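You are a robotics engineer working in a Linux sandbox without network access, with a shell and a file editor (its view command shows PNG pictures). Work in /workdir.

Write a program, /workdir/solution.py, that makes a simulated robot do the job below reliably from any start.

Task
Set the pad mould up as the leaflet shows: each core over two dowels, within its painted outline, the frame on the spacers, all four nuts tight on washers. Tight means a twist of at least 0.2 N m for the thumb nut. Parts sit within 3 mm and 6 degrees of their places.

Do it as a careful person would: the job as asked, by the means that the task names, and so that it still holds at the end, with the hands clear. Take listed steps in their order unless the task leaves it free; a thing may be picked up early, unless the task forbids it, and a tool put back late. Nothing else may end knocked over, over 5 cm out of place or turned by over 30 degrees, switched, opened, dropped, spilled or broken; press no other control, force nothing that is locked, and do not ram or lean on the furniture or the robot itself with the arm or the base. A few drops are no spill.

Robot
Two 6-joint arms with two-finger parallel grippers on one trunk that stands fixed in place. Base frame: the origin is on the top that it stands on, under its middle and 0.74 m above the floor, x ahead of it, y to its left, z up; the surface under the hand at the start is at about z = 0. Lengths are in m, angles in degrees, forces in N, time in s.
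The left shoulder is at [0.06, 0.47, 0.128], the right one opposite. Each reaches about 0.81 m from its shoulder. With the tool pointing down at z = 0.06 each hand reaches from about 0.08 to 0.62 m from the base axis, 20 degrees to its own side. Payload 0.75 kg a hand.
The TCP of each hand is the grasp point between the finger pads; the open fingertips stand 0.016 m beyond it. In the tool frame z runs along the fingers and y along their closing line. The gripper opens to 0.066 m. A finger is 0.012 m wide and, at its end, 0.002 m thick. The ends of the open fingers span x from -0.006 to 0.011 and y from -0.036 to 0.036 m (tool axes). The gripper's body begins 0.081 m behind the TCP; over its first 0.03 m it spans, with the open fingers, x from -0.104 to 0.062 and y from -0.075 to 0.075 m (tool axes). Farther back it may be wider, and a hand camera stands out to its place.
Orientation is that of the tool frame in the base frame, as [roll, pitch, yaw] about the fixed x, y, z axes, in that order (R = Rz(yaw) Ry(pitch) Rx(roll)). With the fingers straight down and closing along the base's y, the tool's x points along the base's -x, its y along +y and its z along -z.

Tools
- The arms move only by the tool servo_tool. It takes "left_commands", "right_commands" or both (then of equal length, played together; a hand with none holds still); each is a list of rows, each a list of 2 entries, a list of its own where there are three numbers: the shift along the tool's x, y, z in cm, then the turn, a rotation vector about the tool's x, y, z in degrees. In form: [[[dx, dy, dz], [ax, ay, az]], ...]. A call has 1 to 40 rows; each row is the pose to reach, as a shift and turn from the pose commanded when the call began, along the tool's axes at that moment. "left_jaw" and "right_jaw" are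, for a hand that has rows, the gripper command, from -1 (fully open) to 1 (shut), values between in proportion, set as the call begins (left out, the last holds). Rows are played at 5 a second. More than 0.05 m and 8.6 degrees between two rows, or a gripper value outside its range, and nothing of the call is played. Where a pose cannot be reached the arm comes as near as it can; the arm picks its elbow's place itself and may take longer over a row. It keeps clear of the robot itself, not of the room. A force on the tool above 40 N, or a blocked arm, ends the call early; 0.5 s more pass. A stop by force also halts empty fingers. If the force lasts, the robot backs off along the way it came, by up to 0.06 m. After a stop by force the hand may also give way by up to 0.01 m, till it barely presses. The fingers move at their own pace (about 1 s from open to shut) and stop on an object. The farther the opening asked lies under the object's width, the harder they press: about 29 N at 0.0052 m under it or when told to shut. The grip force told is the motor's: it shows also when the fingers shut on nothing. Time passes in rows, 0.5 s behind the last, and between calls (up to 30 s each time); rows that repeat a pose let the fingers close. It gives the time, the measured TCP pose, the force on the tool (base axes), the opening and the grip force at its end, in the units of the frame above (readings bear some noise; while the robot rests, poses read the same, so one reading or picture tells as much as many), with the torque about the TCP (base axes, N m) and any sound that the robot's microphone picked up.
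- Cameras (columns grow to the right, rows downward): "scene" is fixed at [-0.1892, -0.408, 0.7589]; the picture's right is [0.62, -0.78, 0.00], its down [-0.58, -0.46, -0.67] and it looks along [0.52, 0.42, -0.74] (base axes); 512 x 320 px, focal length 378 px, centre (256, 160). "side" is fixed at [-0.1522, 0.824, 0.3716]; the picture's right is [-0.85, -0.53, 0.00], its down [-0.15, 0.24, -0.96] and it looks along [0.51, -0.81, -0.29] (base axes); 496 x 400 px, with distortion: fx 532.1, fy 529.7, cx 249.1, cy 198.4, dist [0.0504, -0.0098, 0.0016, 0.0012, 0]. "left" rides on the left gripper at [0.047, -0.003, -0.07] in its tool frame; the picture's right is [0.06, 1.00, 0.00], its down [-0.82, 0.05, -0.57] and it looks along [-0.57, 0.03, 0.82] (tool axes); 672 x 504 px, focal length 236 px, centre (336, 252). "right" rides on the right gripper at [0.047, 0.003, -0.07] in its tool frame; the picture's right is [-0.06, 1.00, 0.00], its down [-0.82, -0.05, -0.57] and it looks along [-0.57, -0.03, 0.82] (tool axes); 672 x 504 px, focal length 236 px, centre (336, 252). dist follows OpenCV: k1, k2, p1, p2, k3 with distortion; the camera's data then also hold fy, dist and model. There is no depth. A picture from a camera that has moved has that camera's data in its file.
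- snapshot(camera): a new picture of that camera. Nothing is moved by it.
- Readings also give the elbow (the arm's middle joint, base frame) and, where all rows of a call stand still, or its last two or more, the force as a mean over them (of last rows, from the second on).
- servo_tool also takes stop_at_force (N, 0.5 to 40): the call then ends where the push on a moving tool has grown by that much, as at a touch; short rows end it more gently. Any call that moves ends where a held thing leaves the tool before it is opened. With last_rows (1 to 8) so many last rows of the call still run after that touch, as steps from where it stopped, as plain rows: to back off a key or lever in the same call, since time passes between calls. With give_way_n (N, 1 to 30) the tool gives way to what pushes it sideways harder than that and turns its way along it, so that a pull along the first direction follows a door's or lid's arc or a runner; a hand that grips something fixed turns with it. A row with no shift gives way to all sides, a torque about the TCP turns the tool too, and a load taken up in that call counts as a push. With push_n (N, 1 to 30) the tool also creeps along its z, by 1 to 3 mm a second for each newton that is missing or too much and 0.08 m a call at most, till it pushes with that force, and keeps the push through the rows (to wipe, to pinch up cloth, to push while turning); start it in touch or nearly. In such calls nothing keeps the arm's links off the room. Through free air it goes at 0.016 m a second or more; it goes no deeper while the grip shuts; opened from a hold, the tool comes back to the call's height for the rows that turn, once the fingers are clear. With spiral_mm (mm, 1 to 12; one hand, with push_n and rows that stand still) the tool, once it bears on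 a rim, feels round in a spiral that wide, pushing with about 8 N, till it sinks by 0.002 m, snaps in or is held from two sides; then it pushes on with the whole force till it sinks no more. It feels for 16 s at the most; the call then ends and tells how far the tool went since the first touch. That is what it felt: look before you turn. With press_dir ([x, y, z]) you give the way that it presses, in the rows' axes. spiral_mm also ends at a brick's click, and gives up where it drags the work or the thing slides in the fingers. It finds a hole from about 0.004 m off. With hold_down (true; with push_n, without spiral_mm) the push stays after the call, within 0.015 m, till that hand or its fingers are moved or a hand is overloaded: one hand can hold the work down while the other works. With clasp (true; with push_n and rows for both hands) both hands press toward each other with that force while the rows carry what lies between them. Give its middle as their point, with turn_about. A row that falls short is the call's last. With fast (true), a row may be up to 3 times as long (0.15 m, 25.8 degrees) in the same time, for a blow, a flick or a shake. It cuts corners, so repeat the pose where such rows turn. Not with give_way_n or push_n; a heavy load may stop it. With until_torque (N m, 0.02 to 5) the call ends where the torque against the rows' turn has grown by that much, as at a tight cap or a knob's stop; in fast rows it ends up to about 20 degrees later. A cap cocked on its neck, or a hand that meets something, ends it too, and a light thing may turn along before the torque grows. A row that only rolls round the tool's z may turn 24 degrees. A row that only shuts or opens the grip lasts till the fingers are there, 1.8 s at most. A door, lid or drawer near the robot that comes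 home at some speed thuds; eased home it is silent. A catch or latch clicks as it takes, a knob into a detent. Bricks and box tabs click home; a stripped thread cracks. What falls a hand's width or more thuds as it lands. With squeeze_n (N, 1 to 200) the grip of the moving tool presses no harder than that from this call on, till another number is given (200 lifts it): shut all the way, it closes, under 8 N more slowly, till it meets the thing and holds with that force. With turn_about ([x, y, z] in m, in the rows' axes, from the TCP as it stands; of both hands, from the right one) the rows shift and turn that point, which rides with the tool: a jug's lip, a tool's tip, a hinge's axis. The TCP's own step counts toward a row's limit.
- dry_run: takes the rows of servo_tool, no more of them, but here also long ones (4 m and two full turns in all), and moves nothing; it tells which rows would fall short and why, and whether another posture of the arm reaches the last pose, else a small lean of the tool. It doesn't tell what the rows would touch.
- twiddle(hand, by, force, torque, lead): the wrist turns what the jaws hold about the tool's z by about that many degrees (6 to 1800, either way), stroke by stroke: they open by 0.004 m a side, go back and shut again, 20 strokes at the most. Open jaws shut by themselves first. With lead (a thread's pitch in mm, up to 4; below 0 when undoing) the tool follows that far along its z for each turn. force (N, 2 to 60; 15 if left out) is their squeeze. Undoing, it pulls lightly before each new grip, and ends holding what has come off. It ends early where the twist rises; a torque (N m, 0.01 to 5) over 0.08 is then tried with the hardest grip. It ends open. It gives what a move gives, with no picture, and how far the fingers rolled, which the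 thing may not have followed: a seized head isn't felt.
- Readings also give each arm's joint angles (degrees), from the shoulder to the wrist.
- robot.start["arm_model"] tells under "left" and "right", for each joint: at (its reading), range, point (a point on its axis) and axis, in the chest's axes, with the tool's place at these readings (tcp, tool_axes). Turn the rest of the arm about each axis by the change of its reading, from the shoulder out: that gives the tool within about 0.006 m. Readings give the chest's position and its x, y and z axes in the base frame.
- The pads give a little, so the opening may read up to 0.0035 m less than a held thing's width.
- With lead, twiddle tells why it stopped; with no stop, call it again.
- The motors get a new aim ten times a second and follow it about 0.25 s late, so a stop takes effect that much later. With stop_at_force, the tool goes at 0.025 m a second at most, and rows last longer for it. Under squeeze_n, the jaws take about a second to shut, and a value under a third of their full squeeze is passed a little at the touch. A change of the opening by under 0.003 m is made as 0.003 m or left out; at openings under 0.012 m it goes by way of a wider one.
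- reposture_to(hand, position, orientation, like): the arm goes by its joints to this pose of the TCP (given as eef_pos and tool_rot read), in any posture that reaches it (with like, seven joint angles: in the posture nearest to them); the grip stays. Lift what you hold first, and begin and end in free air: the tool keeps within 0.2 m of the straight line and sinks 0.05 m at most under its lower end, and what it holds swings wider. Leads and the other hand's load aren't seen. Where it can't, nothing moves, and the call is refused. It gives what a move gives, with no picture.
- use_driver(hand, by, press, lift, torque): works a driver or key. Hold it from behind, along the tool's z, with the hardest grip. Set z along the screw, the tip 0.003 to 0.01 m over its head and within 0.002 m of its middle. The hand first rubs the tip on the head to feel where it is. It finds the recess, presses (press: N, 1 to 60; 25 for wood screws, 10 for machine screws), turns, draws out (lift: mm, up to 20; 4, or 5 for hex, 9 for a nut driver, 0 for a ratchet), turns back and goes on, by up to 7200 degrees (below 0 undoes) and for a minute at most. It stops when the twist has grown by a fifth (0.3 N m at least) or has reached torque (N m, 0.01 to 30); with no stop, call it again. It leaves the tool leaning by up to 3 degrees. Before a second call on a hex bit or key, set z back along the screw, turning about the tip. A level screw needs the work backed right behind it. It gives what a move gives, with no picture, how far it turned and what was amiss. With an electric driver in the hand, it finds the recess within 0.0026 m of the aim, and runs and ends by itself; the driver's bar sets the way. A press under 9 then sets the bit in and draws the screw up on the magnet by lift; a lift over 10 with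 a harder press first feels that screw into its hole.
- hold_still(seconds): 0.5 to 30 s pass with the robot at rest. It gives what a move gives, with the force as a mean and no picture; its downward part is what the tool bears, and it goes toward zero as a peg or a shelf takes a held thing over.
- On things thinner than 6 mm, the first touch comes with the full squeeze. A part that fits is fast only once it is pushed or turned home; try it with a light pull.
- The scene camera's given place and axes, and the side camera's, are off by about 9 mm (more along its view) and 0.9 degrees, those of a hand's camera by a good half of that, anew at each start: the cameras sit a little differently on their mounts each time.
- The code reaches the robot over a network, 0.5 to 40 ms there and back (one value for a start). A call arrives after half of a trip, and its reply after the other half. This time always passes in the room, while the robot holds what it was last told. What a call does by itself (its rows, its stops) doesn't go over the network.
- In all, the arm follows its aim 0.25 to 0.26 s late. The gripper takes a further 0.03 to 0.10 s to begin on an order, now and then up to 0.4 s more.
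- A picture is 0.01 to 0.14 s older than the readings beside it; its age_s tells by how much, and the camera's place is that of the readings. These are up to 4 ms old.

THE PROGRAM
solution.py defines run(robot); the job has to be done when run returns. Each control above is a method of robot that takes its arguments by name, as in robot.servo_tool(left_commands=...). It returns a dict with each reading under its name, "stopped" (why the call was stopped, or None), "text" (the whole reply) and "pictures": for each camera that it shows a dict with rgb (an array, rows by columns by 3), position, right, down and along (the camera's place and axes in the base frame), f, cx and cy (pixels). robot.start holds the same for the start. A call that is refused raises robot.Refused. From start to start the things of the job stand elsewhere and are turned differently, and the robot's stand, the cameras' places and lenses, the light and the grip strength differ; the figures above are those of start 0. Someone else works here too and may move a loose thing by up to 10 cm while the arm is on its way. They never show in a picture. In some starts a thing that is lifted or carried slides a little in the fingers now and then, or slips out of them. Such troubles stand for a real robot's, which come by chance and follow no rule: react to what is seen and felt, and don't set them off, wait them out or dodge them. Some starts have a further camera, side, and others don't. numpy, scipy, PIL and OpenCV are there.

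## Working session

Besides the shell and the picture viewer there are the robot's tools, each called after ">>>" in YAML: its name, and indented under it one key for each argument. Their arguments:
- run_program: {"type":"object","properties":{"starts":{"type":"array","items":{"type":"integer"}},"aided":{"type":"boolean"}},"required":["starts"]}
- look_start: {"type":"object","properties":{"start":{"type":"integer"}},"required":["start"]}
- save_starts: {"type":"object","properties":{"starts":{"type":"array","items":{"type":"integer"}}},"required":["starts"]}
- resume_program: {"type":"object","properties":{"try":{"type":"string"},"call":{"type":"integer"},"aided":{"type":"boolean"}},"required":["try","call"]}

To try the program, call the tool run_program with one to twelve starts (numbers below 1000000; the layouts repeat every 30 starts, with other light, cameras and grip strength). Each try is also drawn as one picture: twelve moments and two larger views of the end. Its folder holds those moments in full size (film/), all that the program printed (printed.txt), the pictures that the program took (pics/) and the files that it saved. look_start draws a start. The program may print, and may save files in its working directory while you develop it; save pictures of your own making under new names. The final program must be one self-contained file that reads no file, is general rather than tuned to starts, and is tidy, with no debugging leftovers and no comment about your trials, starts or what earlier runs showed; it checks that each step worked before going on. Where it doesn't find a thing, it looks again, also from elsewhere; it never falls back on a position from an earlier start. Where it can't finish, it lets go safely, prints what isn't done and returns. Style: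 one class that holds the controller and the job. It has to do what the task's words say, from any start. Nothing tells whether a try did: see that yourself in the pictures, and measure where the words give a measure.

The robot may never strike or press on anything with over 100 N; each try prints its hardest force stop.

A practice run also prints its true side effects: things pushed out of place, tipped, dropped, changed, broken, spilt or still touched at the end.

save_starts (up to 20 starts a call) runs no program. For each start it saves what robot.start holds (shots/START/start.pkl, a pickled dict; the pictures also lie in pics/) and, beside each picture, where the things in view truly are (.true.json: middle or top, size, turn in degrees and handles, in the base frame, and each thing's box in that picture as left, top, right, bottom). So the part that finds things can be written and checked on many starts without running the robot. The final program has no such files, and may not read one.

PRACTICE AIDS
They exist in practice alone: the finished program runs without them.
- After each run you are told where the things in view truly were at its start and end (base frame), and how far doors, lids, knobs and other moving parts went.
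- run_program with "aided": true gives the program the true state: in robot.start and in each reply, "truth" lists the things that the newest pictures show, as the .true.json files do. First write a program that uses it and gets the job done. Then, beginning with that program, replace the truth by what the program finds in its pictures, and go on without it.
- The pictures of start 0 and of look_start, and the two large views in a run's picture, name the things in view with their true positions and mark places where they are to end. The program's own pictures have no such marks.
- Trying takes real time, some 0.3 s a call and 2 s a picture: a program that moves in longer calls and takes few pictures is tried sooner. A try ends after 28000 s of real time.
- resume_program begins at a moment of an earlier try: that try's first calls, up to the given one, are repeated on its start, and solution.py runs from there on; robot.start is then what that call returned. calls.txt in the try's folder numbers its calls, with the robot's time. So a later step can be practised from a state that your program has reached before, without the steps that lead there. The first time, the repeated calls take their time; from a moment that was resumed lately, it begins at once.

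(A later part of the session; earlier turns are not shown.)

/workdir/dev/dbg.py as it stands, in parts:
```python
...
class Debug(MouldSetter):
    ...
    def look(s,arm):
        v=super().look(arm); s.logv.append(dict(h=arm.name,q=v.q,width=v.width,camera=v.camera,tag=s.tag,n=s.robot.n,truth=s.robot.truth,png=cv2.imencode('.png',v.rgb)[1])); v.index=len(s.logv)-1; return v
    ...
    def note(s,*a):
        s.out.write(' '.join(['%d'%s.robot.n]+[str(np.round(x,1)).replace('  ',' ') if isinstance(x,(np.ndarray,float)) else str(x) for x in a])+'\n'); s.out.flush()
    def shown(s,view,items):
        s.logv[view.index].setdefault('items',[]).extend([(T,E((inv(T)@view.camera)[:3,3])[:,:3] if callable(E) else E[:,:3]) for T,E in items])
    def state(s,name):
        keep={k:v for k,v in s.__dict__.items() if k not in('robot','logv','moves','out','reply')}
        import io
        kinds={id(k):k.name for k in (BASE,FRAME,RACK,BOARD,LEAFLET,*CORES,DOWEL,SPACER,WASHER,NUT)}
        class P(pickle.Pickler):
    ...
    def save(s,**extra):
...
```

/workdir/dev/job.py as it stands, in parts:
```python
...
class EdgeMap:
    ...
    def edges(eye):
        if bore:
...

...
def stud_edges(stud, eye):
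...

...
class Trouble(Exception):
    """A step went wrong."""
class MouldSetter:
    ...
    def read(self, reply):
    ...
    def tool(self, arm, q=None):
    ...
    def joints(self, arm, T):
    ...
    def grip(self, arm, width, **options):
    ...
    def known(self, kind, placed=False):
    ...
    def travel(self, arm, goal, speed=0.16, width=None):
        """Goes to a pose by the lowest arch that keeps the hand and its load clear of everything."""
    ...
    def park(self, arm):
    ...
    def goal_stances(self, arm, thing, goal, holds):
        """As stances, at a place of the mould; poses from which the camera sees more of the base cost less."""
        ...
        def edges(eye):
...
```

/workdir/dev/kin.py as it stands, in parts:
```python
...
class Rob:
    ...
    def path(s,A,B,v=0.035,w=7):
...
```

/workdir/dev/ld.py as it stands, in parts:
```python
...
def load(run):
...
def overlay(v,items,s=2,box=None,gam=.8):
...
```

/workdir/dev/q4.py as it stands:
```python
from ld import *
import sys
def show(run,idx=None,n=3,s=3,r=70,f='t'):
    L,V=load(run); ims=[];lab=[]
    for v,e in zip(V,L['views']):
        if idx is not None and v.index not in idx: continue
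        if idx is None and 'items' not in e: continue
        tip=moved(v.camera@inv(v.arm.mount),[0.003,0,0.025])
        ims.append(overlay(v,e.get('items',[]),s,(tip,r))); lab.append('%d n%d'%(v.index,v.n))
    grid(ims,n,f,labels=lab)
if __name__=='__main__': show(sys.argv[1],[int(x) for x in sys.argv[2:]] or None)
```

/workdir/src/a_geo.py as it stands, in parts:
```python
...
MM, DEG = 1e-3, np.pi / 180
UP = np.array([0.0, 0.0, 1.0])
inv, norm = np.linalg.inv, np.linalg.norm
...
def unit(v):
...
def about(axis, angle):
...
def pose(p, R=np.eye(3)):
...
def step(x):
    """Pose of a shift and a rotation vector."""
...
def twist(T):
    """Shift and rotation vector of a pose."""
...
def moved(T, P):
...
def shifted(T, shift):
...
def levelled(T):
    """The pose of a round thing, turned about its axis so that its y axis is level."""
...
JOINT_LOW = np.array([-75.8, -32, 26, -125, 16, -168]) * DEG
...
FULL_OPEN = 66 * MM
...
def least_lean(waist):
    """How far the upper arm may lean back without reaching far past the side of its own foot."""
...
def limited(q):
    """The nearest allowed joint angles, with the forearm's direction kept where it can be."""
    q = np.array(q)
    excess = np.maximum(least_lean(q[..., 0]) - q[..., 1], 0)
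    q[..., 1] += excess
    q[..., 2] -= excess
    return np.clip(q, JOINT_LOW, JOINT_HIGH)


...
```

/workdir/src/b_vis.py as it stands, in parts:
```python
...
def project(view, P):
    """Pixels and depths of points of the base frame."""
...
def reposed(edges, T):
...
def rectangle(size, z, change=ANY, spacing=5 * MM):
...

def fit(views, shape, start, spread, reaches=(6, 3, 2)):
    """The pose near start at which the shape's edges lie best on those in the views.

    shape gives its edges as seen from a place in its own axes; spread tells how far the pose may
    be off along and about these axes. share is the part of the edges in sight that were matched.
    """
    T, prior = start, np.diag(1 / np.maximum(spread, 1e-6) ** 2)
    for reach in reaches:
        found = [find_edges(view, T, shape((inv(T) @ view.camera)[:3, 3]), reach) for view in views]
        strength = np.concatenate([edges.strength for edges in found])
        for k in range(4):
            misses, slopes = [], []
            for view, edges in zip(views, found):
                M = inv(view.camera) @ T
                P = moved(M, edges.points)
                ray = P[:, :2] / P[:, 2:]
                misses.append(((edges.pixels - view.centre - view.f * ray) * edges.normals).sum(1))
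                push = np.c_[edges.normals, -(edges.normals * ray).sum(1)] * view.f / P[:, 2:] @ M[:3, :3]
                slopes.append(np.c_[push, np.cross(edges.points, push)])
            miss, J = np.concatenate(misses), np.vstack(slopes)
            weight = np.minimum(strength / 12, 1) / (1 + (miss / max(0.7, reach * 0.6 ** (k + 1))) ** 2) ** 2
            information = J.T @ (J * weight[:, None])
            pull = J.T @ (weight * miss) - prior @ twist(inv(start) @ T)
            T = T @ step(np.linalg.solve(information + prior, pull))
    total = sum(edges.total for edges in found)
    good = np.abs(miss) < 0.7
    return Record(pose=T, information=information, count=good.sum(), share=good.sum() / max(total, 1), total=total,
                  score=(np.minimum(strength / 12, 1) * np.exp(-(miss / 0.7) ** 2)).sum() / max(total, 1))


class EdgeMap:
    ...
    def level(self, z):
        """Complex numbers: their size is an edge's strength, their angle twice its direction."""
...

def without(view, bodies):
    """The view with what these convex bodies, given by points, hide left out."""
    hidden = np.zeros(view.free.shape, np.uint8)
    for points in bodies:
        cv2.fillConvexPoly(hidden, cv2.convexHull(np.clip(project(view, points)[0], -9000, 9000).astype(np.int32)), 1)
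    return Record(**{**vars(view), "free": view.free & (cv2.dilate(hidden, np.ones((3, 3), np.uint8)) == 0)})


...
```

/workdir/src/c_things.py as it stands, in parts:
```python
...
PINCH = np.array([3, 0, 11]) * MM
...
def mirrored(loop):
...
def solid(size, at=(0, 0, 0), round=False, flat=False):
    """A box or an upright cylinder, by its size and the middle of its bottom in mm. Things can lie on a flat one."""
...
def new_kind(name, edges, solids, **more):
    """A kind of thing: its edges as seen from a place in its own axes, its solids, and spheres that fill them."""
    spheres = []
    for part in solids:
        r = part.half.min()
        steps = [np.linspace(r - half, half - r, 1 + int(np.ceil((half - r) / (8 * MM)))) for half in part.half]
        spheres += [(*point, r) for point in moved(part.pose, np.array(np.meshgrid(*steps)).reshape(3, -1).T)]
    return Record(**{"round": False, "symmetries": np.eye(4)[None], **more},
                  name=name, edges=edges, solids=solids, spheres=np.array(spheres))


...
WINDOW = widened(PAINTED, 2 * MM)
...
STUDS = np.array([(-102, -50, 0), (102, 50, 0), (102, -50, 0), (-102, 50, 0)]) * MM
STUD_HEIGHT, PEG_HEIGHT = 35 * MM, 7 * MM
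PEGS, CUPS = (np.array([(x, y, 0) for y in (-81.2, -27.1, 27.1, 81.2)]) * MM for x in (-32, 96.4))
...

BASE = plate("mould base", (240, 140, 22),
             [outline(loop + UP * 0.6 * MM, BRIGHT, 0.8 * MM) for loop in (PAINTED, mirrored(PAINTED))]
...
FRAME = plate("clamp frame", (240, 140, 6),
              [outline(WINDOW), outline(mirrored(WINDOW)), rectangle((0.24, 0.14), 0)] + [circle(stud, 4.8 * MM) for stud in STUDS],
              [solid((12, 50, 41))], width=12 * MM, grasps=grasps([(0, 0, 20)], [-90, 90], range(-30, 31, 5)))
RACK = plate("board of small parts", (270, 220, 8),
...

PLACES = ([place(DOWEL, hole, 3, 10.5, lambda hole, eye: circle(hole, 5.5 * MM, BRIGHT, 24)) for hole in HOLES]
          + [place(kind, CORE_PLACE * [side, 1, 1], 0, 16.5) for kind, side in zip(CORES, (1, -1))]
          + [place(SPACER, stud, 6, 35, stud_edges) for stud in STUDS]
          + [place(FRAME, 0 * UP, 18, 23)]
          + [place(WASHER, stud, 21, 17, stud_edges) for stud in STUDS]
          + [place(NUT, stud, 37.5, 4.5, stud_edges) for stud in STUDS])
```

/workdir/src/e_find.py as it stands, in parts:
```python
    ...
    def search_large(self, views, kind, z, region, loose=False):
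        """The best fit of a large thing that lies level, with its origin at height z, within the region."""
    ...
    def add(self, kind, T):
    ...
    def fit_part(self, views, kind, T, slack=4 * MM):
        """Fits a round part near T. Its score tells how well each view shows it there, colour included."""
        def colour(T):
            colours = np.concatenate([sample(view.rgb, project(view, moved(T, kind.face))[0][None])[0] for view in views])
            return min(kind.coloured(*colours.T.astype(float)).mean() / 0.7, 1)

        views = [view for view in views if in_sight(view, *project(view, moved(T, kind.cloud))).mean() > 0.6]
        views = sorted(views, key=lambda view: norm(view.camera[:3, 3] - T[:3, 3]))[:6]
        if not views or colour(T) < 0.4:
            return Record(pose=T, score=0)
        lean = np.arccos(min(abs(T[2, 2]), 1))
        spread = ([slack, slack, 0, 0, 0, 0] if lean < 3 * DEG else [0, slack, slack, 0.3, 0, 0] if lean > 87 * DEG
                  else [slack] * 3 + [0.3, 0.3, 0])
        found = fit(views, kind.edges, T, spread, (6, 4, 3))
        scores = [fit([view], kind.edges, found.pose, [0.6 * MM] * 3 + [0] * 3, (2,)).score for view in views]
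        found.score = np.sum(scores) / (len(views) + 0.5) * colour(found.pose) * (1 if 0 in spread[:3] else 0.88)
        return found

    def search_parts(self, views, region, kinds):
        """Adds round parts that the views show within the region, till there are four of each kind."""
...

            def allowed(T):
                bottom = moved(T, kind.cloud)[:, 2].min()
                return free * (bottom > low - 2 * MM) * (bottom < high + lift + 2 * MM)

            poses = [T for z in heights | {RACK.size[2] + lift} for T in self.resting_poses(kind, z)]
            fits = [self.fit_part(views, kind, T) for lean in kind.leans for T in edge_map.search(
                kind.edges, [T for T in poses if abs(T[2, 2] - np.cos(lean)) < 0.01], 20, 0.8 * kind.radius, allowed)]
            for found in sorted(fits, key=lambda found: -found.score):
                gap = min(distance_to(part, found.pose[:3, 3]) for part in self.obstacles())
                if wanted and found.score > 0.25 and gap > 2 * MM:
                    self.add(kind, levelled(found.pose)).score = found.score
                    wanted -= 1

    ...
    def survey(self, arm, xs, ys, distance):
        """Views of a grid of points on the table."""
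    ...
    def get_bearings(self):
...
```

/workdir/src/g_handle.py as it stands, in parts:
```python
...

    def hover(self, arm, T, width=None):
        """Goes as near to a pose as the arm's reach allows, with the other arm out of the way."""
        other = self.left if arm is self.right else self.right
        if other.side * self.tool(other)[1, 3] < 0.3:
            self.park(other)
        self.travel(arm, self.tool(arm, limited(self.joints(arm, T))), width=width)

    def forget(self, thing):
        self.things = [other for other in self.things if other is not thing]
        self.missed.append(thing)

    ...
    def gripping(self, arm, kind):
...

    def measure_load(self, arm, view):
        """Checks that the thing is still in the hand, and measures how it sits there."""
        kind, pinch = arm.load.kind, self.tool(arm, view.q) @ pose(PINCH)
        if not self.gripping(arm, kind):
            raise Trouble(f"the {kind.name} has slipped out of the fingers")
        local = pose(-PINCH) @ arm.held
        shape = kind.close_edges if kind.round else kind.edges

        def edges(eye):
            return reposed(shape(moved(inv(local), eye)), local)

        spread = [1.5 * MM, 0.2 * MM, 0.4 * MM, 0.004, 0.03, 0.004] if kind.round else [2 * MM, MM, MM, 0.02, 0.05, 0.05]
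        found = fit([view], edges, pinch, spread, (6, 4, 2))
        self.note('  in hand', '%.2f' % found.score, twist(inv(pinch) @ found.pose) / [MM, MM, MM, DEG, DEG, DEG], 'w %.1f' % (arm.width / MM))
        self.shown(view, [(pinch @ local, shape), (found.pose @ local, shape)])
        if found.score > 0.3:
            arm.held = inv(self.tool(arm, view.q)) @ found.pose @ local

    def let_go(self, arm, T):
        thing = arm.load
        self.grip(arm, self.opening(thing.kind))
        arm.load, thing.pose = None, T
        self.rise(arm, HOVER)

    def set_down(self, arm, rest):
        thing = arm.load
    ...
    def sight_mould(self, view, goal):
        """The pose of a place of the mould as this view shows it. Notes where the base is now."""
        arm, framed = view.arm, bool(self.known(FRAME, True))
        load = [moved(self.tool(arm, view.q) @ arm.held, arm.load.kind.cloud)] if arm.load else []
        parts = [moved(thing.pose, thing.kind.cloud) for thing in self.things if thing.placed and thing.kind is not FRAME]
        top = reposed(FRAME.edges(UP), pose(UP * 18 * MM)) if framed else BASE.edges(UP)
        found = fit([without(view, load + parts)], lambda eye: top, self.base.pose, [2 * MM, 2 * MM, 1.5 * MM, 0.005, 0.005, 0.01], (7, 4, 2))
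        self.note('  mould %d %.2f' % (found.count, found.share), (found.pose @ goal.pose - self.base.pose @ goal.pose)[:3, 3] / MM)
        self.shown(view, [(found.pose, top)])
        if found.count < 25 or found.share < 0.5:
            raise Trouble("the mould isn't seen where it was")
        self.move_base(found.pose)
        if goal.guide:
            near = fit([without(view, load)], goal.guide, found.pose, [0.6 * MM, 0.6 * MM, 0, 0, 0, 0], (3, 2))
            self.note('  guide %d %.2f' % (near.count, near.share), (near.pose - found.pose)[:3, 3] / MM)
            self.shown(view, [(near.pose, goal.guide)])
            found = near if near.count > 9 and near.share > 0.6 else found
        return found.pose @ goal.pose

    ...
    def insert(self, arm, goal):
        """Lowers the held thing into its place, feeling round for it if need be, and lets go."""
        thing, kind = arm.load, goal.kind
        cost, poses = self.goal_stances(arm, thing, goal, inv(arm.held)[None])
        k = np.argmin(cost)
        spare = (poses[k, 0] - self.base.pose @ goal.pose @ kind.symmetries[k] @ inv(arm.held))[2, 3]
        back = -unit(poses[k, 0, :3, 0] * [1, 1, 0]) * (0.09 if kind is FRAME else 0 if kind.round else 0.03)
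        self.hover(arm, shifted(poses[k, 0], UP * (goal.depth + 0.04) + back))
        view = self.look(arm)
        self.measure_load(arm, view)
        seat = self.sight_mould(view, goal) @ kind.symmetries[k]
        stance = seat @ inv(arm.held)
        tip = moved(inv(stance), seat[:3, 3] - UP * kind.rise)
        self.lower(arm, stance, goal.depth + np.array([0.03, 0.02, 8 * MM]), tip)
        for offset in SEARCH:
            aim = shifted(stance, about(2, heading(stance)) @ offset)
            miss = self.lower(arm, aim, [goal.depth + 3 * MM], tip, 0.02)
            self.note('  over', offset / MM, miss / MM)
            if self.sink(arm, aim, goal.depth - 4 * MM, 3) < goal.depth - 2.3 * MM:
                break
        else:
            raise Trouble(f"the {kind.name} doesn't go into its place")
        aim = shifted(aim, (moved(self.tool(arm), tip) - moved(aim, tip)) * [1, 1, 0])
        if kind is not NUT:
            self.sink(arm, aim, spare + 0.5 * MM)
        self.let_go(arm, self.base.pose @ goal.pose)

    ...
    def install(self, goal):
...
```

```bash
cd /workdir; cat runs/020_start5/notes.txt | cut -c1-110 | head -150
```

```text
1 PICK dowel right [ 423.7 -364.  21.5] tilt 0 
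3   relocate dowel 0.42 [0.3 0.3 0. ]
9   at grasp [ 0.2 -0.2 -0.1] width 8.7
11   in hand 0.27 [-0.4 -0. -0. -0.  0.3 0. ] w 8.7
13   in hand 0.43 [-0.6 -0.  0.  0. -0.8 0. ] w 8.7
13   mould 155 1.00 [-0. -0.8 -1.1]
13   guide 24 1.00 [-0.1 0.1 0. ]
22   over [0. 0. 0.] [-0.3 -0.3 -0.5]
23   sink 6.5 [ 0.3 -0.5 4.4] [0.4, 2.6, 3.5]
24   sink 0.5 [ 0.3 -0.2 -0.6] [1.2, 3.4, 2.8]
28   mould 171 0.99 [-0.1 0.1 -1. ]
28   guide 10 0.42 [-0.4 0.2 -0. ]
28   seated dowel 0.28 [ 0.2 0.2 -2.7 -0.1 0.4 0. ]
28 STATE p0.pkl
28 PICK dowel right [ 462.3 -290.8  21.5] tilt 0 
30   relocate dowel 0.44 [ 0.1 -0.2 0. ]
39   at grasp [0.6 0.6 0.2] width 8.7
41   in hand 0.60 [-1.  0. -0. -0.  0.5 0. ] w 8.7
43   in hand 0.34 [ 0.7 0.  0.1 -0. -0.6 -0. ] w 8.7
43   mould 170 0.99 [ 0.2 0.2 -0.9]
43   guide 24 1.00 [-0.1 0.  0. ]
55   over [0. 0. 0.] [ 0.3 0.4 -0.9]
56   sink 6.5 [ 0.3 -0.4 4.4] [-0.6, -3.7, 2.4]
57   sink 0.5 [0.3 0.7 3.2] [0.8, 1.9, 3.3]
61   mould 178 0.98 [-0.  0.2 -0.8]
61   guide 8 0.33 [-0.2 -0.1 -0. ]
61   seated dowel 0.31 [ 0.1 0.1 -2.  0.2 0.4 0. ]
61 STATE p1.pkl
61 PICK dowel right [ 497.3 -172.1  13.5] tilt 10 
63   relocate dowel 0.40 [ 0.3 -1.9 0. ]
69   at grasp [0.7 0.1 0.5] width 8.4
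71   in hand 0.44 [-1.6 -0. -0.1 -0.  0.5 0. ] w 8.4
73   in hand 0.75 [-0.1 -0.  0. -0. -0.5 0. ] w 8.4
73   mould 166 0.97 [-0.2 0.6 -1.5]
73   guide 24 1.00 [0. 0. 0.]
81   over [0. 0. 0.] [-0.4 0.2 1.2]
82   sink 6.5 [ 1. -0.4 8.2] [-0.4, 2.3, 11.0]
84   over [0. 0. 0.] [-0.1 -0.4 0.1]
85   sink 6.5 [ 0.7 -0.2 8.3] [-4.2, -12.4, 6.7]
88   over [1.6 0. 0. ] [-0.2 -0.  0.5]
89   sink 6.5 [ 0.5 -1.1 8.4] [-0.4, -1.0, 7.3]
93   over [-1.6 0.  0. ] [-0.4 0.2 -0.7]
94   sink 6.5 [ 0.3 -0.1 7.4] [0.6, 4.1, 5.2]
95   sink 0.5 [-0.  0.5 4.1] [-0.3, -0.5, 4.2]
99   mould 165 0.94 [-0.2 0.2 -1.4]
99   guide 11 0.46 [ 0.1 -0.1 0. ]
99   seated dowel 0.19 [-0.2 -0.2 -1.7 0. -0.2 -0. ]
99 STATE p2.pkl
99 PICK dowel right [ 463.8 -334.  21.5] tilt 10 
101   relocate dowel 0.34 [ 0.5 -0.2 0. ]
108   at grasp [ 0.1 -0.3 -0.5] width 8.4
110   in hand 0.54 [-1.1 -0. -0.  0. -0. -0. ] w 8.4
112   in hand 0.78 [ 0.1 0.  0. -0. -0.1 0. ] w 8.4
112   mould 147 1.00 [-0.1 -0.2 -1.1]
112   guide 24 1.00 [-0. 0. -0.]
122   over [0. 0. 0.] [-0.1 -0.1 -0.4]
123   sink 6.5 [ 0.3 -0.3 8. ] [-0.4, -1.2, 5.1]
124   sink 0.5 [-0.2 1.4 7.5] [1.2, 2.7, 10.2]
128   mould 161 0.99 [ 0.2 -0.1 -1.1]
128   guide 15 0.62 [0. 0. 0.]
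128   seated dowel 0.19 [-0.  0.3 -1.5 -0.3 -0.  0. ]
128 STATE p3.pkl
128 PICK left pad core left [274.6 216.6  8. ] tilt 0 
131   relocate left pad core 0.57 [ 0.1 1.2 -0.2]
143   at grasp [-0.4 0. -0.3] width 50.5
145   in hand 0.87 [ 0.5 -0.1 -0.3 0.2 -0.4 0.1] w 50.5
147   in hand 0.75 [ 0.  0.  0.1 0.1 -0.2 -0.1] w 50.5
147   mould 132 0.99 [-0. -0.5 0.1]
157   over [0. 0. 0.] [0.6 0.9 0.2]
158   sink 12.5 [-0.1 1.7 11.3] [0.7, -1.5, 1.5]
159   sink 0.5 [-0.5 -0.  1.3] [-3.0, 4.7, 0.4]
163   mould 127 0.98 [ 0. -0.1 -0.1]
163   seated left pad core 0.64 [ 0. -0.7 -1.5 0. -0.1 -0.4]
163 STATE p4.pkl
163 PICK right pad core left [245.7 379.9  8. ] tilt 0 
165   relocate right pad core 0.69 [-0.1 0.7 -0.5]
171   at grasp [-0.3 0.4 0.1] width 50.5
173   in hand 0.80 [ 0.1 0.  0.1 0. -0.9 -0.2] w 50.5
175   in hand 0.64 [ 0.1 -0.  0.1 0.  0.  0. ] w 50.5
175   mould 76 0.99 [0.3 0.1 0.3]
180   over [0. 0. 0.] [ 0.2 -0.2 0.4]
181   sink 12.5 [-0.8 2.1 8.9] [-1.2, 0.8, 0.1]
182   sink 0.5 [-0.1 -0.6 1.5] [1.3, -2.2, 2.1]
186   mould 96 0.87 [-0.3 0.7 0.5]
186   seated right pad core 0.78 [ 0.5 -0.5 -1.8 0.  0.1 0. ]
186 STATE p5.pkl
186 PICK spacer right [ 386.4 -288.1  15.9] tilt 6 
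189   relocate spacer 0.42 [-0.4 -0.6 2.5]
200   at grasp [0.3 1.1 0.4] width 15.1
202   in hand 0.31 [ 0.4 0.  0. -0. -0.2 0. ] w 15.1
204   in hand 0.36 [ 0. -0. 0. -0. -0. 0.] w 15.1
204   mould 64 0.98 [ 0.4 -0.5 -0.1]
204   guide 19 0.95 [ 0.4 0.2 -0. ]
218   over [0. 0. 0.] [-1. -0.6 -1.8]
219   sink 31.0 [-2.1 -0.5 26.6] [4.4, 7.1, 3.5]
220   sink 0.5 [ 0.6 -0.3 8.5] [-0.1, -0.2, 5.1]
224   mould 58 0.97 [ 0.3 -0.1 -0.5]
224   guide 13 0.65 [ 0.2 0. -0. ]
224   seated spacer 0.40 [ 0.1 0.2 -0.6 -0.1 -0.2 -0. ]
224 STATE p6.pkl
224 PICK spacer right [ 483.2 -244.9  16.5] tilt 12 
226   relocate spacer 0.44 [-0.3 -0.5 3.7]
237   at grasp [0.6 0.8 0.1] width 15.4
239   in hand 0.77 [-0. -0.  0.2 0. -0.5 0. ] w 15.4
241   in hand 0.72 [-0.1 0.  0.1 0.  0.  0. ] w 15.4
241   mould 94 0.94 [-1.3 -0.1 -1.2]
241   guide 2 0.40 [ 0.1 -0.3 0. ]
247   over [0. 0. 0.] [ 0.1 -0.3 -0.6]
248   sink 31.0 [-0.1 -1.1 31.7] [-0.8, 1.5, 3.5]
249   sink 0.5 [0.1 0.4 4.6] [-0.5, 2.1, 3.8]
253   mould 159 0.95 [ 0.5 0. -1.2]
253   guide 21 1.00 [-0.1 0. -0. ]
253   seated spacer 0.52 [-0.1 0.5 3.7 -0.2 0.3 0. ]
253 STATE p7.pkl
253 PICK spacer right [ 384.3 -200.4  15.7] tilt 20 
255   relocate spacer 0.49 [ 0.9 -0.3 0. ]
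266   at grasp [ 0.8 -0.3 -0.4] width 15.9
268   in hand 0.73 [-0.4 -0. -0.1 -0.  0.3 -0. ] w 15.9
270   in hand 0.91 [ 0. 0. -0. 0. -0. -0.] w 15.9
270   mould 42 0.91 [ 0.  0.8 -1.2]
270   guide 9 0.45 [-0.1 -0.2 -0. ]
282   over [0. 0. 0.] [ 0.1 0.2 -0.3]
283   sink 31.0 [-0.1 -0.9 26.8] [-2.7, -5.3, 2.0]
284   sink 0.5 [0.3 0.5 1.4] [-0.7, 3.1, 4.6]
288   mould 37 0.95 [ 0.6 -0.4 -0.4]
288   guide 14 0.64 [-0.1 -0. -0. ]
288   seated spacer 0.44 [-0.2 0.3 0.4 -0.1 0.4 0. ]
288 STATE p8.pkl
288 PICK spacer right [ 472.3 -205.7  16.9] tilt 6 
290   relocate spacer 0.43 [-0.6 -0.6 2.4]
302   at grasp [-1.  0.7 0. ] width 15.1
304   in hand 0.34 [-0.4 -0.  0.1 -0. -0.7 -0. ] w 15.1
306   in hand 0.36 [-0.  0.  0.1 0. -0.5 -0. ] w 15.1
306   mould 65 0.87 [-0.9 -1.3 -0.5]
306   guide 20 0.95 [ 0.4 -0.1 -0. ]
318   over [0. 0. 0.] [0.4 0.2 2. ]
319   sink 31.0 [ 2.4 1.4 39. ] [0.2, -1.5, 13.3]
325   over [0. 0. 0.] [0.9 0.5 0.9]
326   sink 31.0 [ 1.  0.4 38.6] [2.4, 1.8, 12.9]
327   over [1.6 0. 0. ] [0.3 0.2 0.3]
328   sink 31.0 [ 0.2 -0.6 27.8] [4.0, 4.3, 4.1]
329   sink 0.5 [0.2 0.4 3.1] [0.4, -0.5, 5.2]
333   mould 55 0.86 [ 0.2 -0.2 -0.7]
333   guide 12 0.60 [ 0.2 -0.1 -0. ]
333   seated spacer 0.54 [ 0.6 -0.1 0.8 -0. -0.3 -0. ]
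333 STATE p9.pkl
333 PICK clamp frame left [410.7 291.3 14. ] tilt 0 
336   relocate clamp frame 0.79 [ 0.1 -0.1 -0.2]
349   at grasp [-1.  1.4 -1. ] width 11.6
351   in hand 0.73 [ 0. -0. -0.3 -0.  0.2 -0. ] w 11.6
```

```bash
cd /workdir/dev; cat > q6.py <<'E'
from ld import *
for run in ['013_start1','013_start5','013_start23','012_start2','012_start3','012_start9','012_start17','012_start22']:
    L,V=load(run); V=[v for v in V if v.tag=='tour']; th=[];sh=[];
    for v in V:
        f=fit([v],BASE.edges,L['base'],[3*MM]*3+[.01]*3,(6,4,2))
        if f.count<120: continue
        T=f.pose; eye=moved(inv(T),v.camera[:3,3]); E=rectangle((.24,.14),-.021); out=np.cross(E[:,3:6],UP)
        E=E[(unit(eye-E[:,:3])*out).sum(1)>.25]; E[:,6:9]=BRIGHT
        if len(E)>10:
            g=fit([v],lambda e:E,T,[0,0,5*MM,0,0,0],(4,3,2))
            if g.count>10 and g.share>.7: th.append(21-(inv(T)@g.pose)[2,3]/MM)
        for s in STUDS:
            g=fit([v],lambda e:stud_edges(s,e),T,[0,0,5*MM,0,0,0],(3,3,2))
            if g.count>14 and norm((eye-s)[:2])>.5*eye[2]: sh.append(35+(inv(T)@g.pose)[2,3]/MM)
    print(run,'thick',np.round(th,1),'stud',np.round(np.percentile(sh,[25,50,75]),1),len(sh))
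E
python3 q6.py; python3 -c "
from q4 import *
show('014_start1',[4,5,10,11],4,2,70)"
```

```text
013_start1 thick [17.7] stud [36.1 37.4 37.4] 8
013_start5 thick [17.9 17.4 18.2 18.1] stud [34.4 36.9 37.5] 19
013_start23 thick [18.2 18.9 17.9] stud [33.8 34.6 37.1] 13
012_start2 thick [] stud [33.6 34.5 37.4] 13
012_start3 thick [17.7 18.3] stud [33.7 34.2 35.7] 15
012_start9 thick [17.8 18. ] stud [33.4 34.7 36.6] 20
012_start17 thick [17.3 18. ] stud [32.5 34.  36.5] 23
012_start22 thick [17.6 18.  18.1] stud [33.6 34.8 36.4] 22
```

View /workdir/v/t.png

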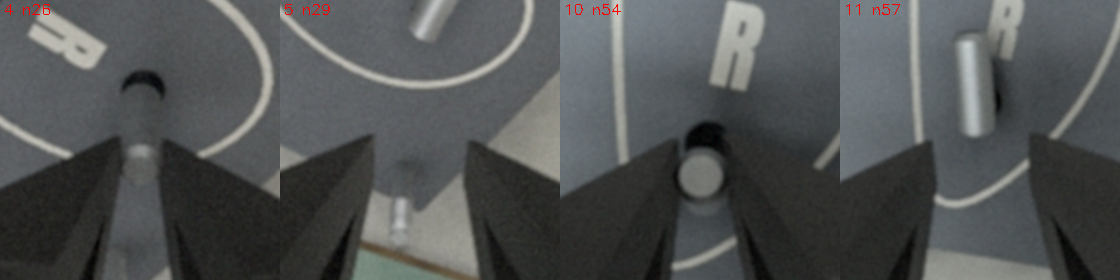

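```bash
cd /workdir/dev; python3 - <<'E'
from q4 import *
L,V=load('020_start5')
def one(i,s,r,c=[0.003,0,0.025]):
    v=V[i]; return overlay(v,L['views'][i].get('items',[]),s,(moved(v.camera@inv(v.arm.mount),c),r) if r else None)
n=[v.n for v in V]
a=np.hstack([one(len(V)-1,1,0),one(n.index(175),1,0)])
b=np.hstack([one(n.index(k),2,56) for k in (13,43,128,204,253,306)])
cv2.imwrite('/workdir/v/t.png',np.vstack([a,b])[...,::-1])
E
```

```text
(no output)
```

View /workdir/v/t.png

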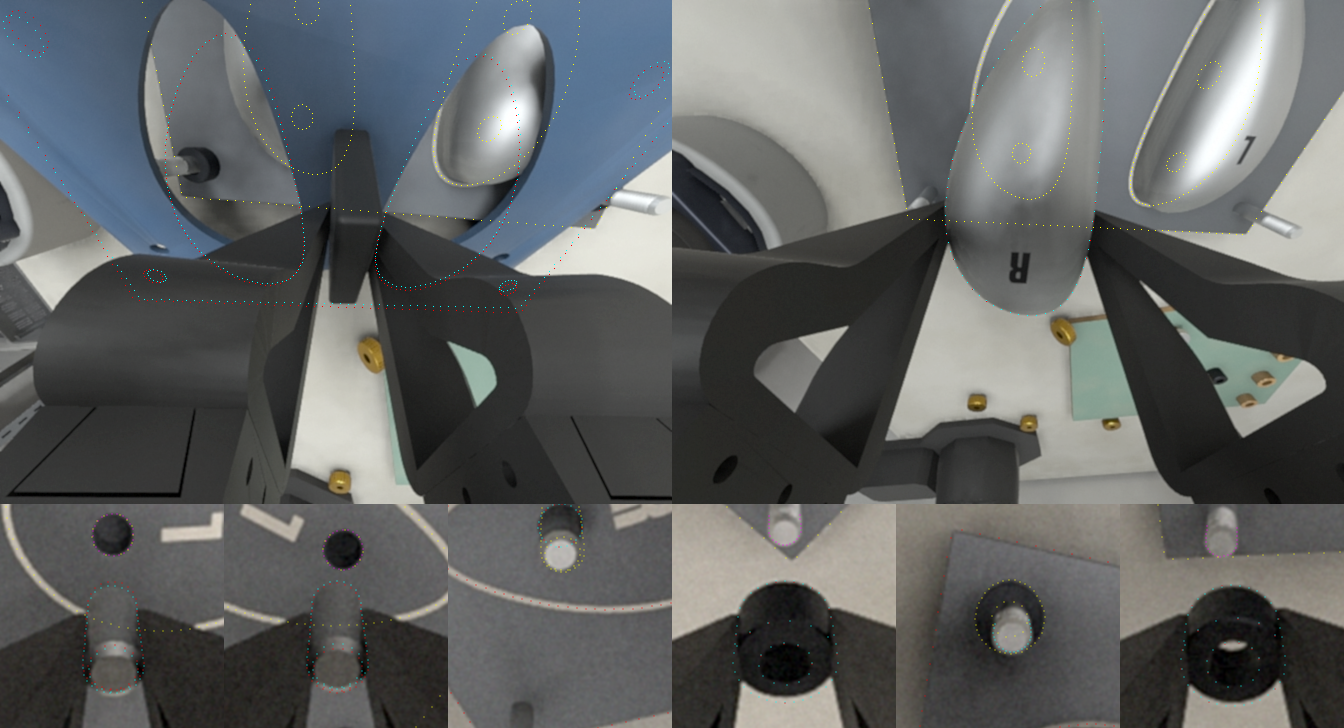

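```bash
cd /workdir/dev; tail -3 ../runs/020_start5/notes.txt; python3 - <<'E'
from q4 import *
L,V=load('020_start5')
for i in (-2,-1):
    v=V[i]; T0=L['views'][i]['items'][0][0]; tool=v.camera@inv(v.arm.mount); pinch=tool@pose(PINCH); local=inv(pinch)@T0
    E=reposed(FRAME.edges(UP),local); R=[]
    for dx in (-.02,-.01,0,.01,.02):
      for p in (-20,-10,0,10,20):
        f=fit([v],lambda e:E,pinch@step(np.r_[dx,0,0,0,p*DEG,0]),[.01,MM,.005,.02,.2,.03],(20,12,8,5,3,2)); R.append((f.score,twist(inv(pinch)@f.pose)/[MM,MM,MM,DEG,DEG,DEG]))
    R.sort(key=lambda r:-r[0]); print(R[0],R[1],sum(r[0]>R[0][0]-.05 for r in R), local[:3,3]/MM, np.arccos(-tool[2,2])/DEG)
for m in L['moves'][-3:]: print(m['n'],(m['want']-m['begin'])/DEG,m['miss']/MM)
E
```

```text
351   in hand 0.73 [ 0. -0. -0.3 -0.  0.2 -0. ] w 11.6
353   in hand 0.11 [-0.9 0.1 0.2 0.1 2.1 -0.7] w 11.6
353   mould 3 1.00 [-0.2 0.6 -0.3]
(np.float64(0.7324170083736498), array([ 0.03, -0.02, -0.28, -0.04,  0.2 , -0.03])) (np.float64(0.7324020904426862), array([ 0.03, -0.02, -0.28, -0.04,  0.21, -0.03])) 15 [-0.45 -0.14 19.32] 0.8108646508877818
(np.float64(0.8020925378333377), array([ 0.4 ,  0.02, -1.54,  1.21, 20.4 , -0.27])) (np.float64(0.8020149531719988), array([ 0.4 ,  0.02, -1.54,  1.21, 20.39, -0.27])) 6 [-0.36 -0.14 19.05] 12.055349239696842
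2 [-0.02 -0.2   0.06 -0.12 -0.5   0.22] [-0.97  1.36 -0.98]
6 [-0.   -3.5  -3.38 -0.02  6.88  0.04] [-2.3   1.62 -4.06]
21 [-46.66  46.24 -76.2   -0.02  43.84  58.45] [-2.11 -6.18 18.31]
```

```bash
cd /workdir; python3 - <<'E'
def edit(p,*pairs):
    p='/workdir/src/'+p; s=open(p).read()
    for a,b in pairs:
        assert a in s,(p,a); s=s.replace(a,b)
    open(p,'w').write(s)
edit('a_geo.py',('''    """The nearest allowed joint angles, with the forearm's direction kept where it can be."""
    q = np.array(q)
    excess = np.maximum(least_lean(q[..., 0]) - q[..., 1], 0)
    q[..., 1] += excess
    q[..., 2] -= excess
''','''    """The nearest allowed joint angles, with the tool's direction and height kept as far as may be."""
    q = q + np.maximum(JOINT_LOW[2] - q[..., 2:3], 0) * [0, -0.5, 1, 0, -0.5, 0]
    q = q + np.maximum(least_lean(q[..., :1]) - q[..., 1:2], 0) * [0, 1, -1, 0, 0, 0]
'''))
edit('b_vis.py',('''def fit(views, shape, start, spread, reaches=(6, 3, 2)):''','''def fit(views, shape, start, spread, reaches=(6, 3, 2), pivot=None):'''),
('''    be off along and about these axes. share is the part of the edges in sight that were matched.
    """
''','''    be off along and about these axes, or those of the pivot. share is the part of the edges in
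    sight that were matched.
    """
    if pivot is not None:
        local = inv(pivot) @ start
        found = fit(views, lambda eye: reposed(shape(moved(inv(local), eye)), local), pivot, spread, reaches)
        found.pose = found.pose @ local
        return found
'''),
('''def without(view, bodies):
    """The view with what these convex bodies, given by points, hide left out."""
    hidden = np.zeros(view.free.shape, np.uint8)
    for points in bodies:
        cv2.fillConvexPoly(hidden, cv2.convexHull(np.clip(project(view, points)[0], -9000, 9000).astype(np.int32)), 1)
    return Record(**{**vars(view), "free": view.free & (cv2.dilate(hidden, np.ones((3, 3), np.uint8)) == 0)})
''','''def without(view, things):
    """The view with what these things hide left out."""
    def covered(points, convex=False):
        pixels = np.clip(project(view, moved(thing.pose, points))[0], -9000, 9000).astype(np.int32)
        return cv2.fillPoly(np.zeros(view.free.shape, np.uint8), [cv2.convexHull(pixels) if convex else pixels], 1)

    free = view.free
    for thing in things:
        hidden = covered(thing.kind.cloud, True)
        for window in thing.kind.windows:
            hidden &= ~(covered(window) & covered(window - UP * thing.kind.rise))
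        free = free & (cv2.dilate(hidden, np.ones((3, 3), np.uint8)) == 0)
    return Record(**{**vars(view), "free": free})
'''))
edit('c_things.py',('{"round": False, "symmetries"','{"round": False, "windows": (), "close_edges": edges, "symmetries"'),
("STUD_HEIGHT, PEG_HEIGHT = 35 * MM","STUD_HEIGHT, PEG_HEIGHT = 37 * MM"),("(240, 140, 22)","(240, 140, 20)"),
("[solid((12, 50, 41))], width=12 * MM,","[solid((12, 50, 41))], windows=(WINDOW, mirrored(WINDOW)), width=12 * MM,"),
("hole, 3, 10.5,","hole, 1, 12.5,"),("stud, 6, 35,","stud, 6, 37,"),("0 * UP, 18, 23)","0 * UP, 18, 25)"),("stud, 21, 17,","stud, 21, 19,"),("stud, 37.5, 4.5,","stud, 37.7, 6.3,"))
edit('e_find.py',('''        lean = np.arccos(min(abs(T[2, 2]), 1))
        spread = ([slack, slack, 0, 0, 0, 0] if lean < 3 * DEG else [0, slack, slack, 0.3, 0, 0] if lean > 87 * DEG
                  else [slack] * 3 + [0.3, 0.3, 0])
        found = fit(views, kind.edges, T, spread, (6, 4, 3))
        scores = [fit([view], kind.edges, found.pose, [0.6 * MM] * 3 + [0] * 3, (2,)).score for view in views]
        found.score = np.sum(scores) / (len(views) + 0.5) * colour(found.pose) * (1 if 0 in spread[:3] else 0.88)
        return found
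''','''        lean, T = np.arccos(min(abs(T[2, 2]), 1)), levelled(T)
        leaning = 3 * DEG < lean < 87 * DEG
        spread = [slack, slack, leaning * (slack if len(views) > 1 else 0.3 * MM), 0, 0.3 * leaning, 0.3 * (lean > 3 * DEG)]
        found = fit(views, kind.edges, T, spread, (6, 4, 3), pose(T[:3, 3], about(2, np.arctan2(T[1, 2], T[0, 2]))))
        scores = [fit([view], kind.edges, found.pose, [0.6 * MM] * 3 + [0] * 3, (2,)).score for view in views]
        found.score = np.sum(scores) / (len(views) + 0.5) * colour(found.pose) * (0.88 if leaning else 1)
        if leaning and abs(found.pose[2, 2]) > np.cos(9 * DEG) and len(views) > 1:
            found.score /= 2
        return found
'''),
('''            for found in sorted(fits, key=lambda found: -found.score):
''','''            for found in fits:
                found.score *= 0.75 ** sum(norm((found.pose - thing.pose)[:3, 3]) < 4 * MM for thing in self.missed)
            for found in sorted(fits, key=lambda found: -found.score):
'''))
s=open('/workdir/src/e_find.py').read()
s+='''
    def look_for(self, kind, attempt):
        """Searches for a missing thing: first round where one was last missed, then farther and farther."""
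        last = [thing.pose[:2, 3] for thing in self.missed if thing.kind is kind]
        if last and attempt < 2:
            areas = [(*last[-1], (0.12, 0.22)[attempt])]
        else:
            areas = [(0.3, y, 0.28) for y in (-0.24, 0.08, 0.38)[::1 if kind.round else -1]]
        wanted = len(self.known(kind)) + 1
        for x, y, size in areas:
            arm = self.left if y > self.base.pose[1, 3] - 0.04 else self.right
            self.make_room(arm)
            self.grip(arm, FULL_OPEN)
            steps = np.linspace(-1, 1, int(size / 0.06) + 1) * (size - 0.04)
            views = self.survey(arm, x + steps, y + steps, (0.17 + 0.02 * (attempt % 2)) if kind.round else 0.26)
            region = (max(x - size, 0), min(x + size, 0.65), max(y - size, -0.56), y + size)
            if kind.round:
                self.search_parts(views, region, [kind])
            else:
                self.search_fallen(views, kind, region)
            self.note('LOOKED', kind.name, attempt, len(views), len(self.known(kind)), [(t.pose[:3, 3] / MM).round().tolist() for t in self.known(kind)])
            if len(self.known(kind)) >= wanted:
                return

    def search_fallen(self, views, kind, region):
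        """Adds a core or the frame that may lie on anything, and not quite level."""
        fits = [self.search_large(views, kind, z + kind.rise, region, True) for z in (4 * MM, 0.02, 0.045)]
        best = max(filter(None, fits), key=lambda found: found.score, default=None)
        if best:
            self.add(kind, best.pose)
'''
open('/workdir/src/e_find.py','w').write(s)
s=open('/workdir/src/g_handle.py').read()
a=s.index("    def hover("); b=s.index("    def forget(")
s=s[:a]+'''    def make_room(self, arm):
        other = self.left if arm is self.right else self.right
        if other.side * self.tool(other)[1, 3] < 0.3:
            self.park(other)

    def hover(self, arm, T, width=None):
        """Goes as near to a pose as the arm's reach allows."""
        self.make_room(arm)
        self.travel(arm, self.tool(arm, limited(self.joints(arm, T))), width=width)

'''+s[b:]
a=s.index("    def measure_load("); b=s.index("    def let_go(")
s=s[:a]+'''    def measure_load(self, arm, view):
        """Checks that the thing is still in the hand, and measures how it sits there."""
        kind, tool = arm.load.kind, self.tool(arm, view.q)
        if not self.gripping(arm, kind):
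            raise Trouble(f"the {kind.name} has slipped out of the fingers")

        def fitted(slide, loose):
            pinch = tool @ pose(PINCH) @ step(slide)
            spread = ([1.5 * MM, 0.2 * MM, loose * 0.4 * MM, 0.004, loose * 0.03, 0.004] if kind.round
                      else [loose * 2 * MM, MM, loose * MM, 0.02, loose * 0.05, 0.05])
            return fit([view], kind.close_edges, pinch @ pose(-PINCH) @ arm.held, spread, (4 + 2 * loose, 4, 2), pinch)

        found = fitted(np.zeros(6), 1)
        first = found.score
        if found.score < 0.6:
            slides = [np.array([x * MM, 0, z * MM, 0, pitch * DEG, 0]) for x in (-4, 0, 4) for z in (-3, 0, 3, 6) for pitch in (-24, -12, 0, 12, 24)]
            other = max((fitted(slide, 2) for slide in slides), key=lambda other: other.score)
            self.note('  slide?', '%.2f %.2f' % (first, other.score), twist(inv(tool @ pose(PINCH)) @ other.pose @ inv(arm.held) @ pose(PINCH)) / [MM, MM, MM, DEG, DEG, DEG])
            found = other if other.score > found.score + 0.18 else found
        self.note('  in hand', '%.2f' % found.score, twist(inv(tool @ pose(PINCH)) @ found.pose @ inv(arm.held) @ pose(PINCH)) / [MM, MM, MM, DEG, DEG, DEG], 'w %.1f' % (arm.width / MM))
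        self.shown(view, [(tool @ arm.held, kind.close_edges), (found.pose, kind.close_edges)])
        if found.score > 0.3:
            arm.held = inv(tool) @ found.pose

'''+s[b:]
a=s.index("        load = [moved(self.tool"); b=s.index("        top = reposed")
s=s[:a]+'''        load = [Record(kind=arm.load.kind, pose=self.tool(arm, view.q) @ arm.held)] if arm.load else []
        parts = [thing for thing in self.things if thing.placed and thing.kind is not FRAME]
'''+s[b:]
a=s.index("        cost, poses = self.goal_stances(arm, thing, goal, inv(arm.held)[None])"); b=s.index("        stance = seat @ inv(arm.held)")
s=s[:a]+'''        for _ in range(3):
            cost, poses = self.goal_stances(arm, thing, goal, inv(arm.held)[None])
            if not np.isfinite(cost.min()):
                raise Trouble(f"the {kind.name} can't be put in as it is held")
            k, held = np.argmin(cost), arm.held
            self.hover(arm, shifted(poses[k, 0], UP * (goal.depth + 0.04)))
            view = self.look(arm)
            self.measure_load(arm, view)
            if norm(twist(inv(held) @ arm.held) / [1, 1, 1, 25, 25, 25]) < 4 * MM:
                break
        spare = (poses[k, 0] - self.base.pose @ goal.pose @ kind.symmetries[k] @ inv(held))[2, 3]
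        seat = self.sight_mould(view, goal) @ kind.symmetries[k]
'''+s[b:]
s=s.replace("        shape = kind.close_edges if kind.round else kind.edges\n","        shape = kind.close_edges\n")
open('/workdir/src/g_handle.py','w').write(s)
E
cat > dev/ed.py <<'E'
def edit(p,*pairs):
    p='/workdir/src/'+p; s=open(p).read()
    for a,b in pairs:
        assert a in s,(p,a); s=s.replace(a,b)
    open(p,'w').write(s)
def between(p,a,b,new):
    p='/workdir/src/'+p; s=open(p).read(); i=s.index(a); j=s.index(b,i) if b else len(s)
    open(p,'w').write(s[:i]+new+s[j:])
E
sh dev/mk.sh
cat > solution.py <<'E'
import sys; sys.path.insert(0,'/workdir/dev')
from dbg import *
def run(robot):
    J=Debug(robot)
    try:
        J.tag='tour'; J.get_bearings(); J.state('s0.pkl'); J.tag='job'
        for k,goal in enumerate(PLACES):
            if not J.known(goal.kind): J.look_for(goal.kind,2)
            J.install(goal); J.state('p%d.pkl'%k)
    except Trouble as t: J.note('TROUBLE',t); print(t)
    finally: J.save()
E
```

```text
(no output)
```

>>> run_program:
  starts: [5,2]

```text
start 5: the program ran to its end; ended at 591 s after 381 calls; force stops 0; side effects: none; picture: runs/021_start5/film.png
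truly, at the start (base frame, m): mould base middle [0.244, 0.013, 0.029], turned 167.0 degrees; left pad core middle [0.276, 0.219, 0.026], turned -178.0 degrees; right pad core middle [0.245, 0.381, 0.026], turned -107.0 degrees; clamp frame middle [0.411, 0.292, 0.032], turned -88.0 degrees; dowel pin middle [0.427, -0.362, 0.022], turned -101.0 degrees; spacer sleeve middle [0.387, -0.199, 0.014], turned 90.0 degrees; thick washer middle [0.323, -0.199, 0.018], turned 90.0 degrees; dowel pin middle [0.465, -0.289, 0.022], turned -149.0 degrees; spacer sleeve middle [0.39, -0.287, 0.014], turned 90.0 degrees; thick washer middle [0.323, -0.253, 0.018], turned 90.0 degrees; dowel pin middle [0.499, -0.171, 0.014], turned 27.0 degrees; spacer sleeve middle [0.475, -0.204, 0.014], turned -171.0 degrees; thick washer middle [0.323, -0.307, 0.018], turned 90.0 degrees; dowel pin middle [0.467, -0.332, 0.022], turned -144.0 degrees; spacer sleeve middle [0.486, -0.243, 0.014], turned -93.0 degrees; thick washer middle [0.323, -0.361, 0.018], turned 90.0 degrees
truly, at the end (base frame, m): mould base middle [0.244, 0.013, 0.029], turned 167.0 degrees; left pad core middle [0.288, 0.006, 0.044], turned 168.0 degrees; right pad core middle [0.197, 0.024, 0.038], turned 167.0 degrees; clamp frame middle [0.411, 0.293, 0.032], turned -88.0 degrees; dowel pin middle [0.295, -0.024, 0.025], turned -100.0 degrees; spacer sleeve middle [0.355, 0.039, 0.026], turned 92.0 degrees; thick washer middle [0.323, -0.199, 0.018], turned 90.0 degrees; dowel pin middle [0.292, 0.021, 0.021], turned -39.0 degrees; spacer sleeve middle [0.39, -0.287, 0.014], turned 90.0 degrees; thick washer middle [0.323, -0.253, 0.018], turned 90.0 degrees; dowel pin middle [0.193, 0.0, 0.021], turned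 -102.0 degrees; spacer sleeve middle [0.475, -0.204, 0.014], turned -171.0 degrees; thick washer middle [0.323, -0.307, 0.018], turned 90.0 degrees; dowel pin middle [0.204, 0.04, 0.021], turned 101.0 degrees; spacer sleeve middle [0.486, -0.243, 0.014], turned -93.0 degrees; thick washer middle [0.323, -0.361, 0.018], turned 90.0 degrees
380 right hand out of reach, approached as far as the arm can: row 1 (row 1: joint 6 at its end (1 is at the shoulder); short by 0.005 m and 1.0 degrees)
the right arm stopped: out of reach
calls 381 sim 591.1 real 309 in calls 270

start 2: the program ran to its end; ended at 188 s after 112 calls; force stops 0; side effects: none; picture: runs/021_start2/film.png
truly, at the start (base frame, m): mould base middle [0.251, 0.097, 0.029], turned -87.0 degrees; left pad core middle [0.286, 0.319, 0.026], turned 175.0 degrees; right pad core middle [0.277, 0.476, 0.026], turned 13.0 degrees; clamp frame middle [0.407, 0.395, 0.032], turned -90.0 degrees; dowel pin middle [0.393, -0.232, 0.022], turned 86.0 degrees; spacer sleeve middle [0.373, -0.099, 0.014], turned 10.0 degrees; thick washer middle [0.331, -0.118, 0.018], turned 91.0 degrees; dowel pin middle [0.415, -0.163, 0.022], turned -154.0 degrees; spacer sleeve middle [0.44, -0.24, 0.014], turned 54.0 degrees; thick washer middle [0.333, -0.172, 0.018], turned 91.0 degrees; dowel pin middle [0.365, -0.229, 0.022], turned -171.0 degrees; spacer sleeve middle [0.469, -0.204, 0.014], turned 96.0 degrees; thick washer middle [0.334, -0.226, 0.018], turned 91.0 degrees; dowel pin middle [0.494, -0.087, 0.022], turned -156.0 degrees; spacer sleeve middle [0.482, -0.135, 0.014], turned -28.0 degrees; thick washer middle [0.335, -0.28, 0.018], turned 91.0 degrees
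truly, at the end (base frame, m): mould base middle [0.251, 0.097, 0.029], turned -87.0 degrees; left pad core middle [0.286, 0.319, 0.026], turned 175.0 degrees; right pad core middle [0.277, 0.476, 0.026], turned 13.0 degrees; clamp frame middle [0.407, 0.395, 0.032], turned -90.0 degrees; dowel pin middle [0.393, -0.232, 0.022], turned 86.0 degrees; spacer sleeve middle [0.373, -0.099, 0.014], turned 10.0 degrees; thick washer middle [0.331, -0.118, 0.018], turned 91.0 degrees; dowel pin middle [0.415, -0.163, 0.022], turned -154.0 degrees; spacer sleeve middle [0.44, -0.24, 0.014], turned 54.0 degrees; thick washer middle [0.333, -0.172, 0.018], turned 91.0 degrees; dowel pin middle [0.365, -0.229, 0.022], turned -171.0 degrees; spacer sleeve middle [0.469, -0.204, 0.014], turned 96.0 degrees; thick washer middle [0.334, -0.226, 0.018], turned 91.0 degrees; dowel pin middle [0.48, -0.097, 0.013], turned 126.0 degrees; spacer sleeve middle [0.482, -0.135, 0.014], turned -28.0 degrees; thick washer middle [0.335, -0.28, 0.018], turned 91.0 degrees
111 right hand out of reach, approached as far as the arm can: row 2 (row 2: joint 2 at its end (1 is at the shoulder); short by 0.003 m and 1.0 degrees)
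the right arm stopped: out of reach
calls 112 sim 187.7 real 117 in calls 86
```

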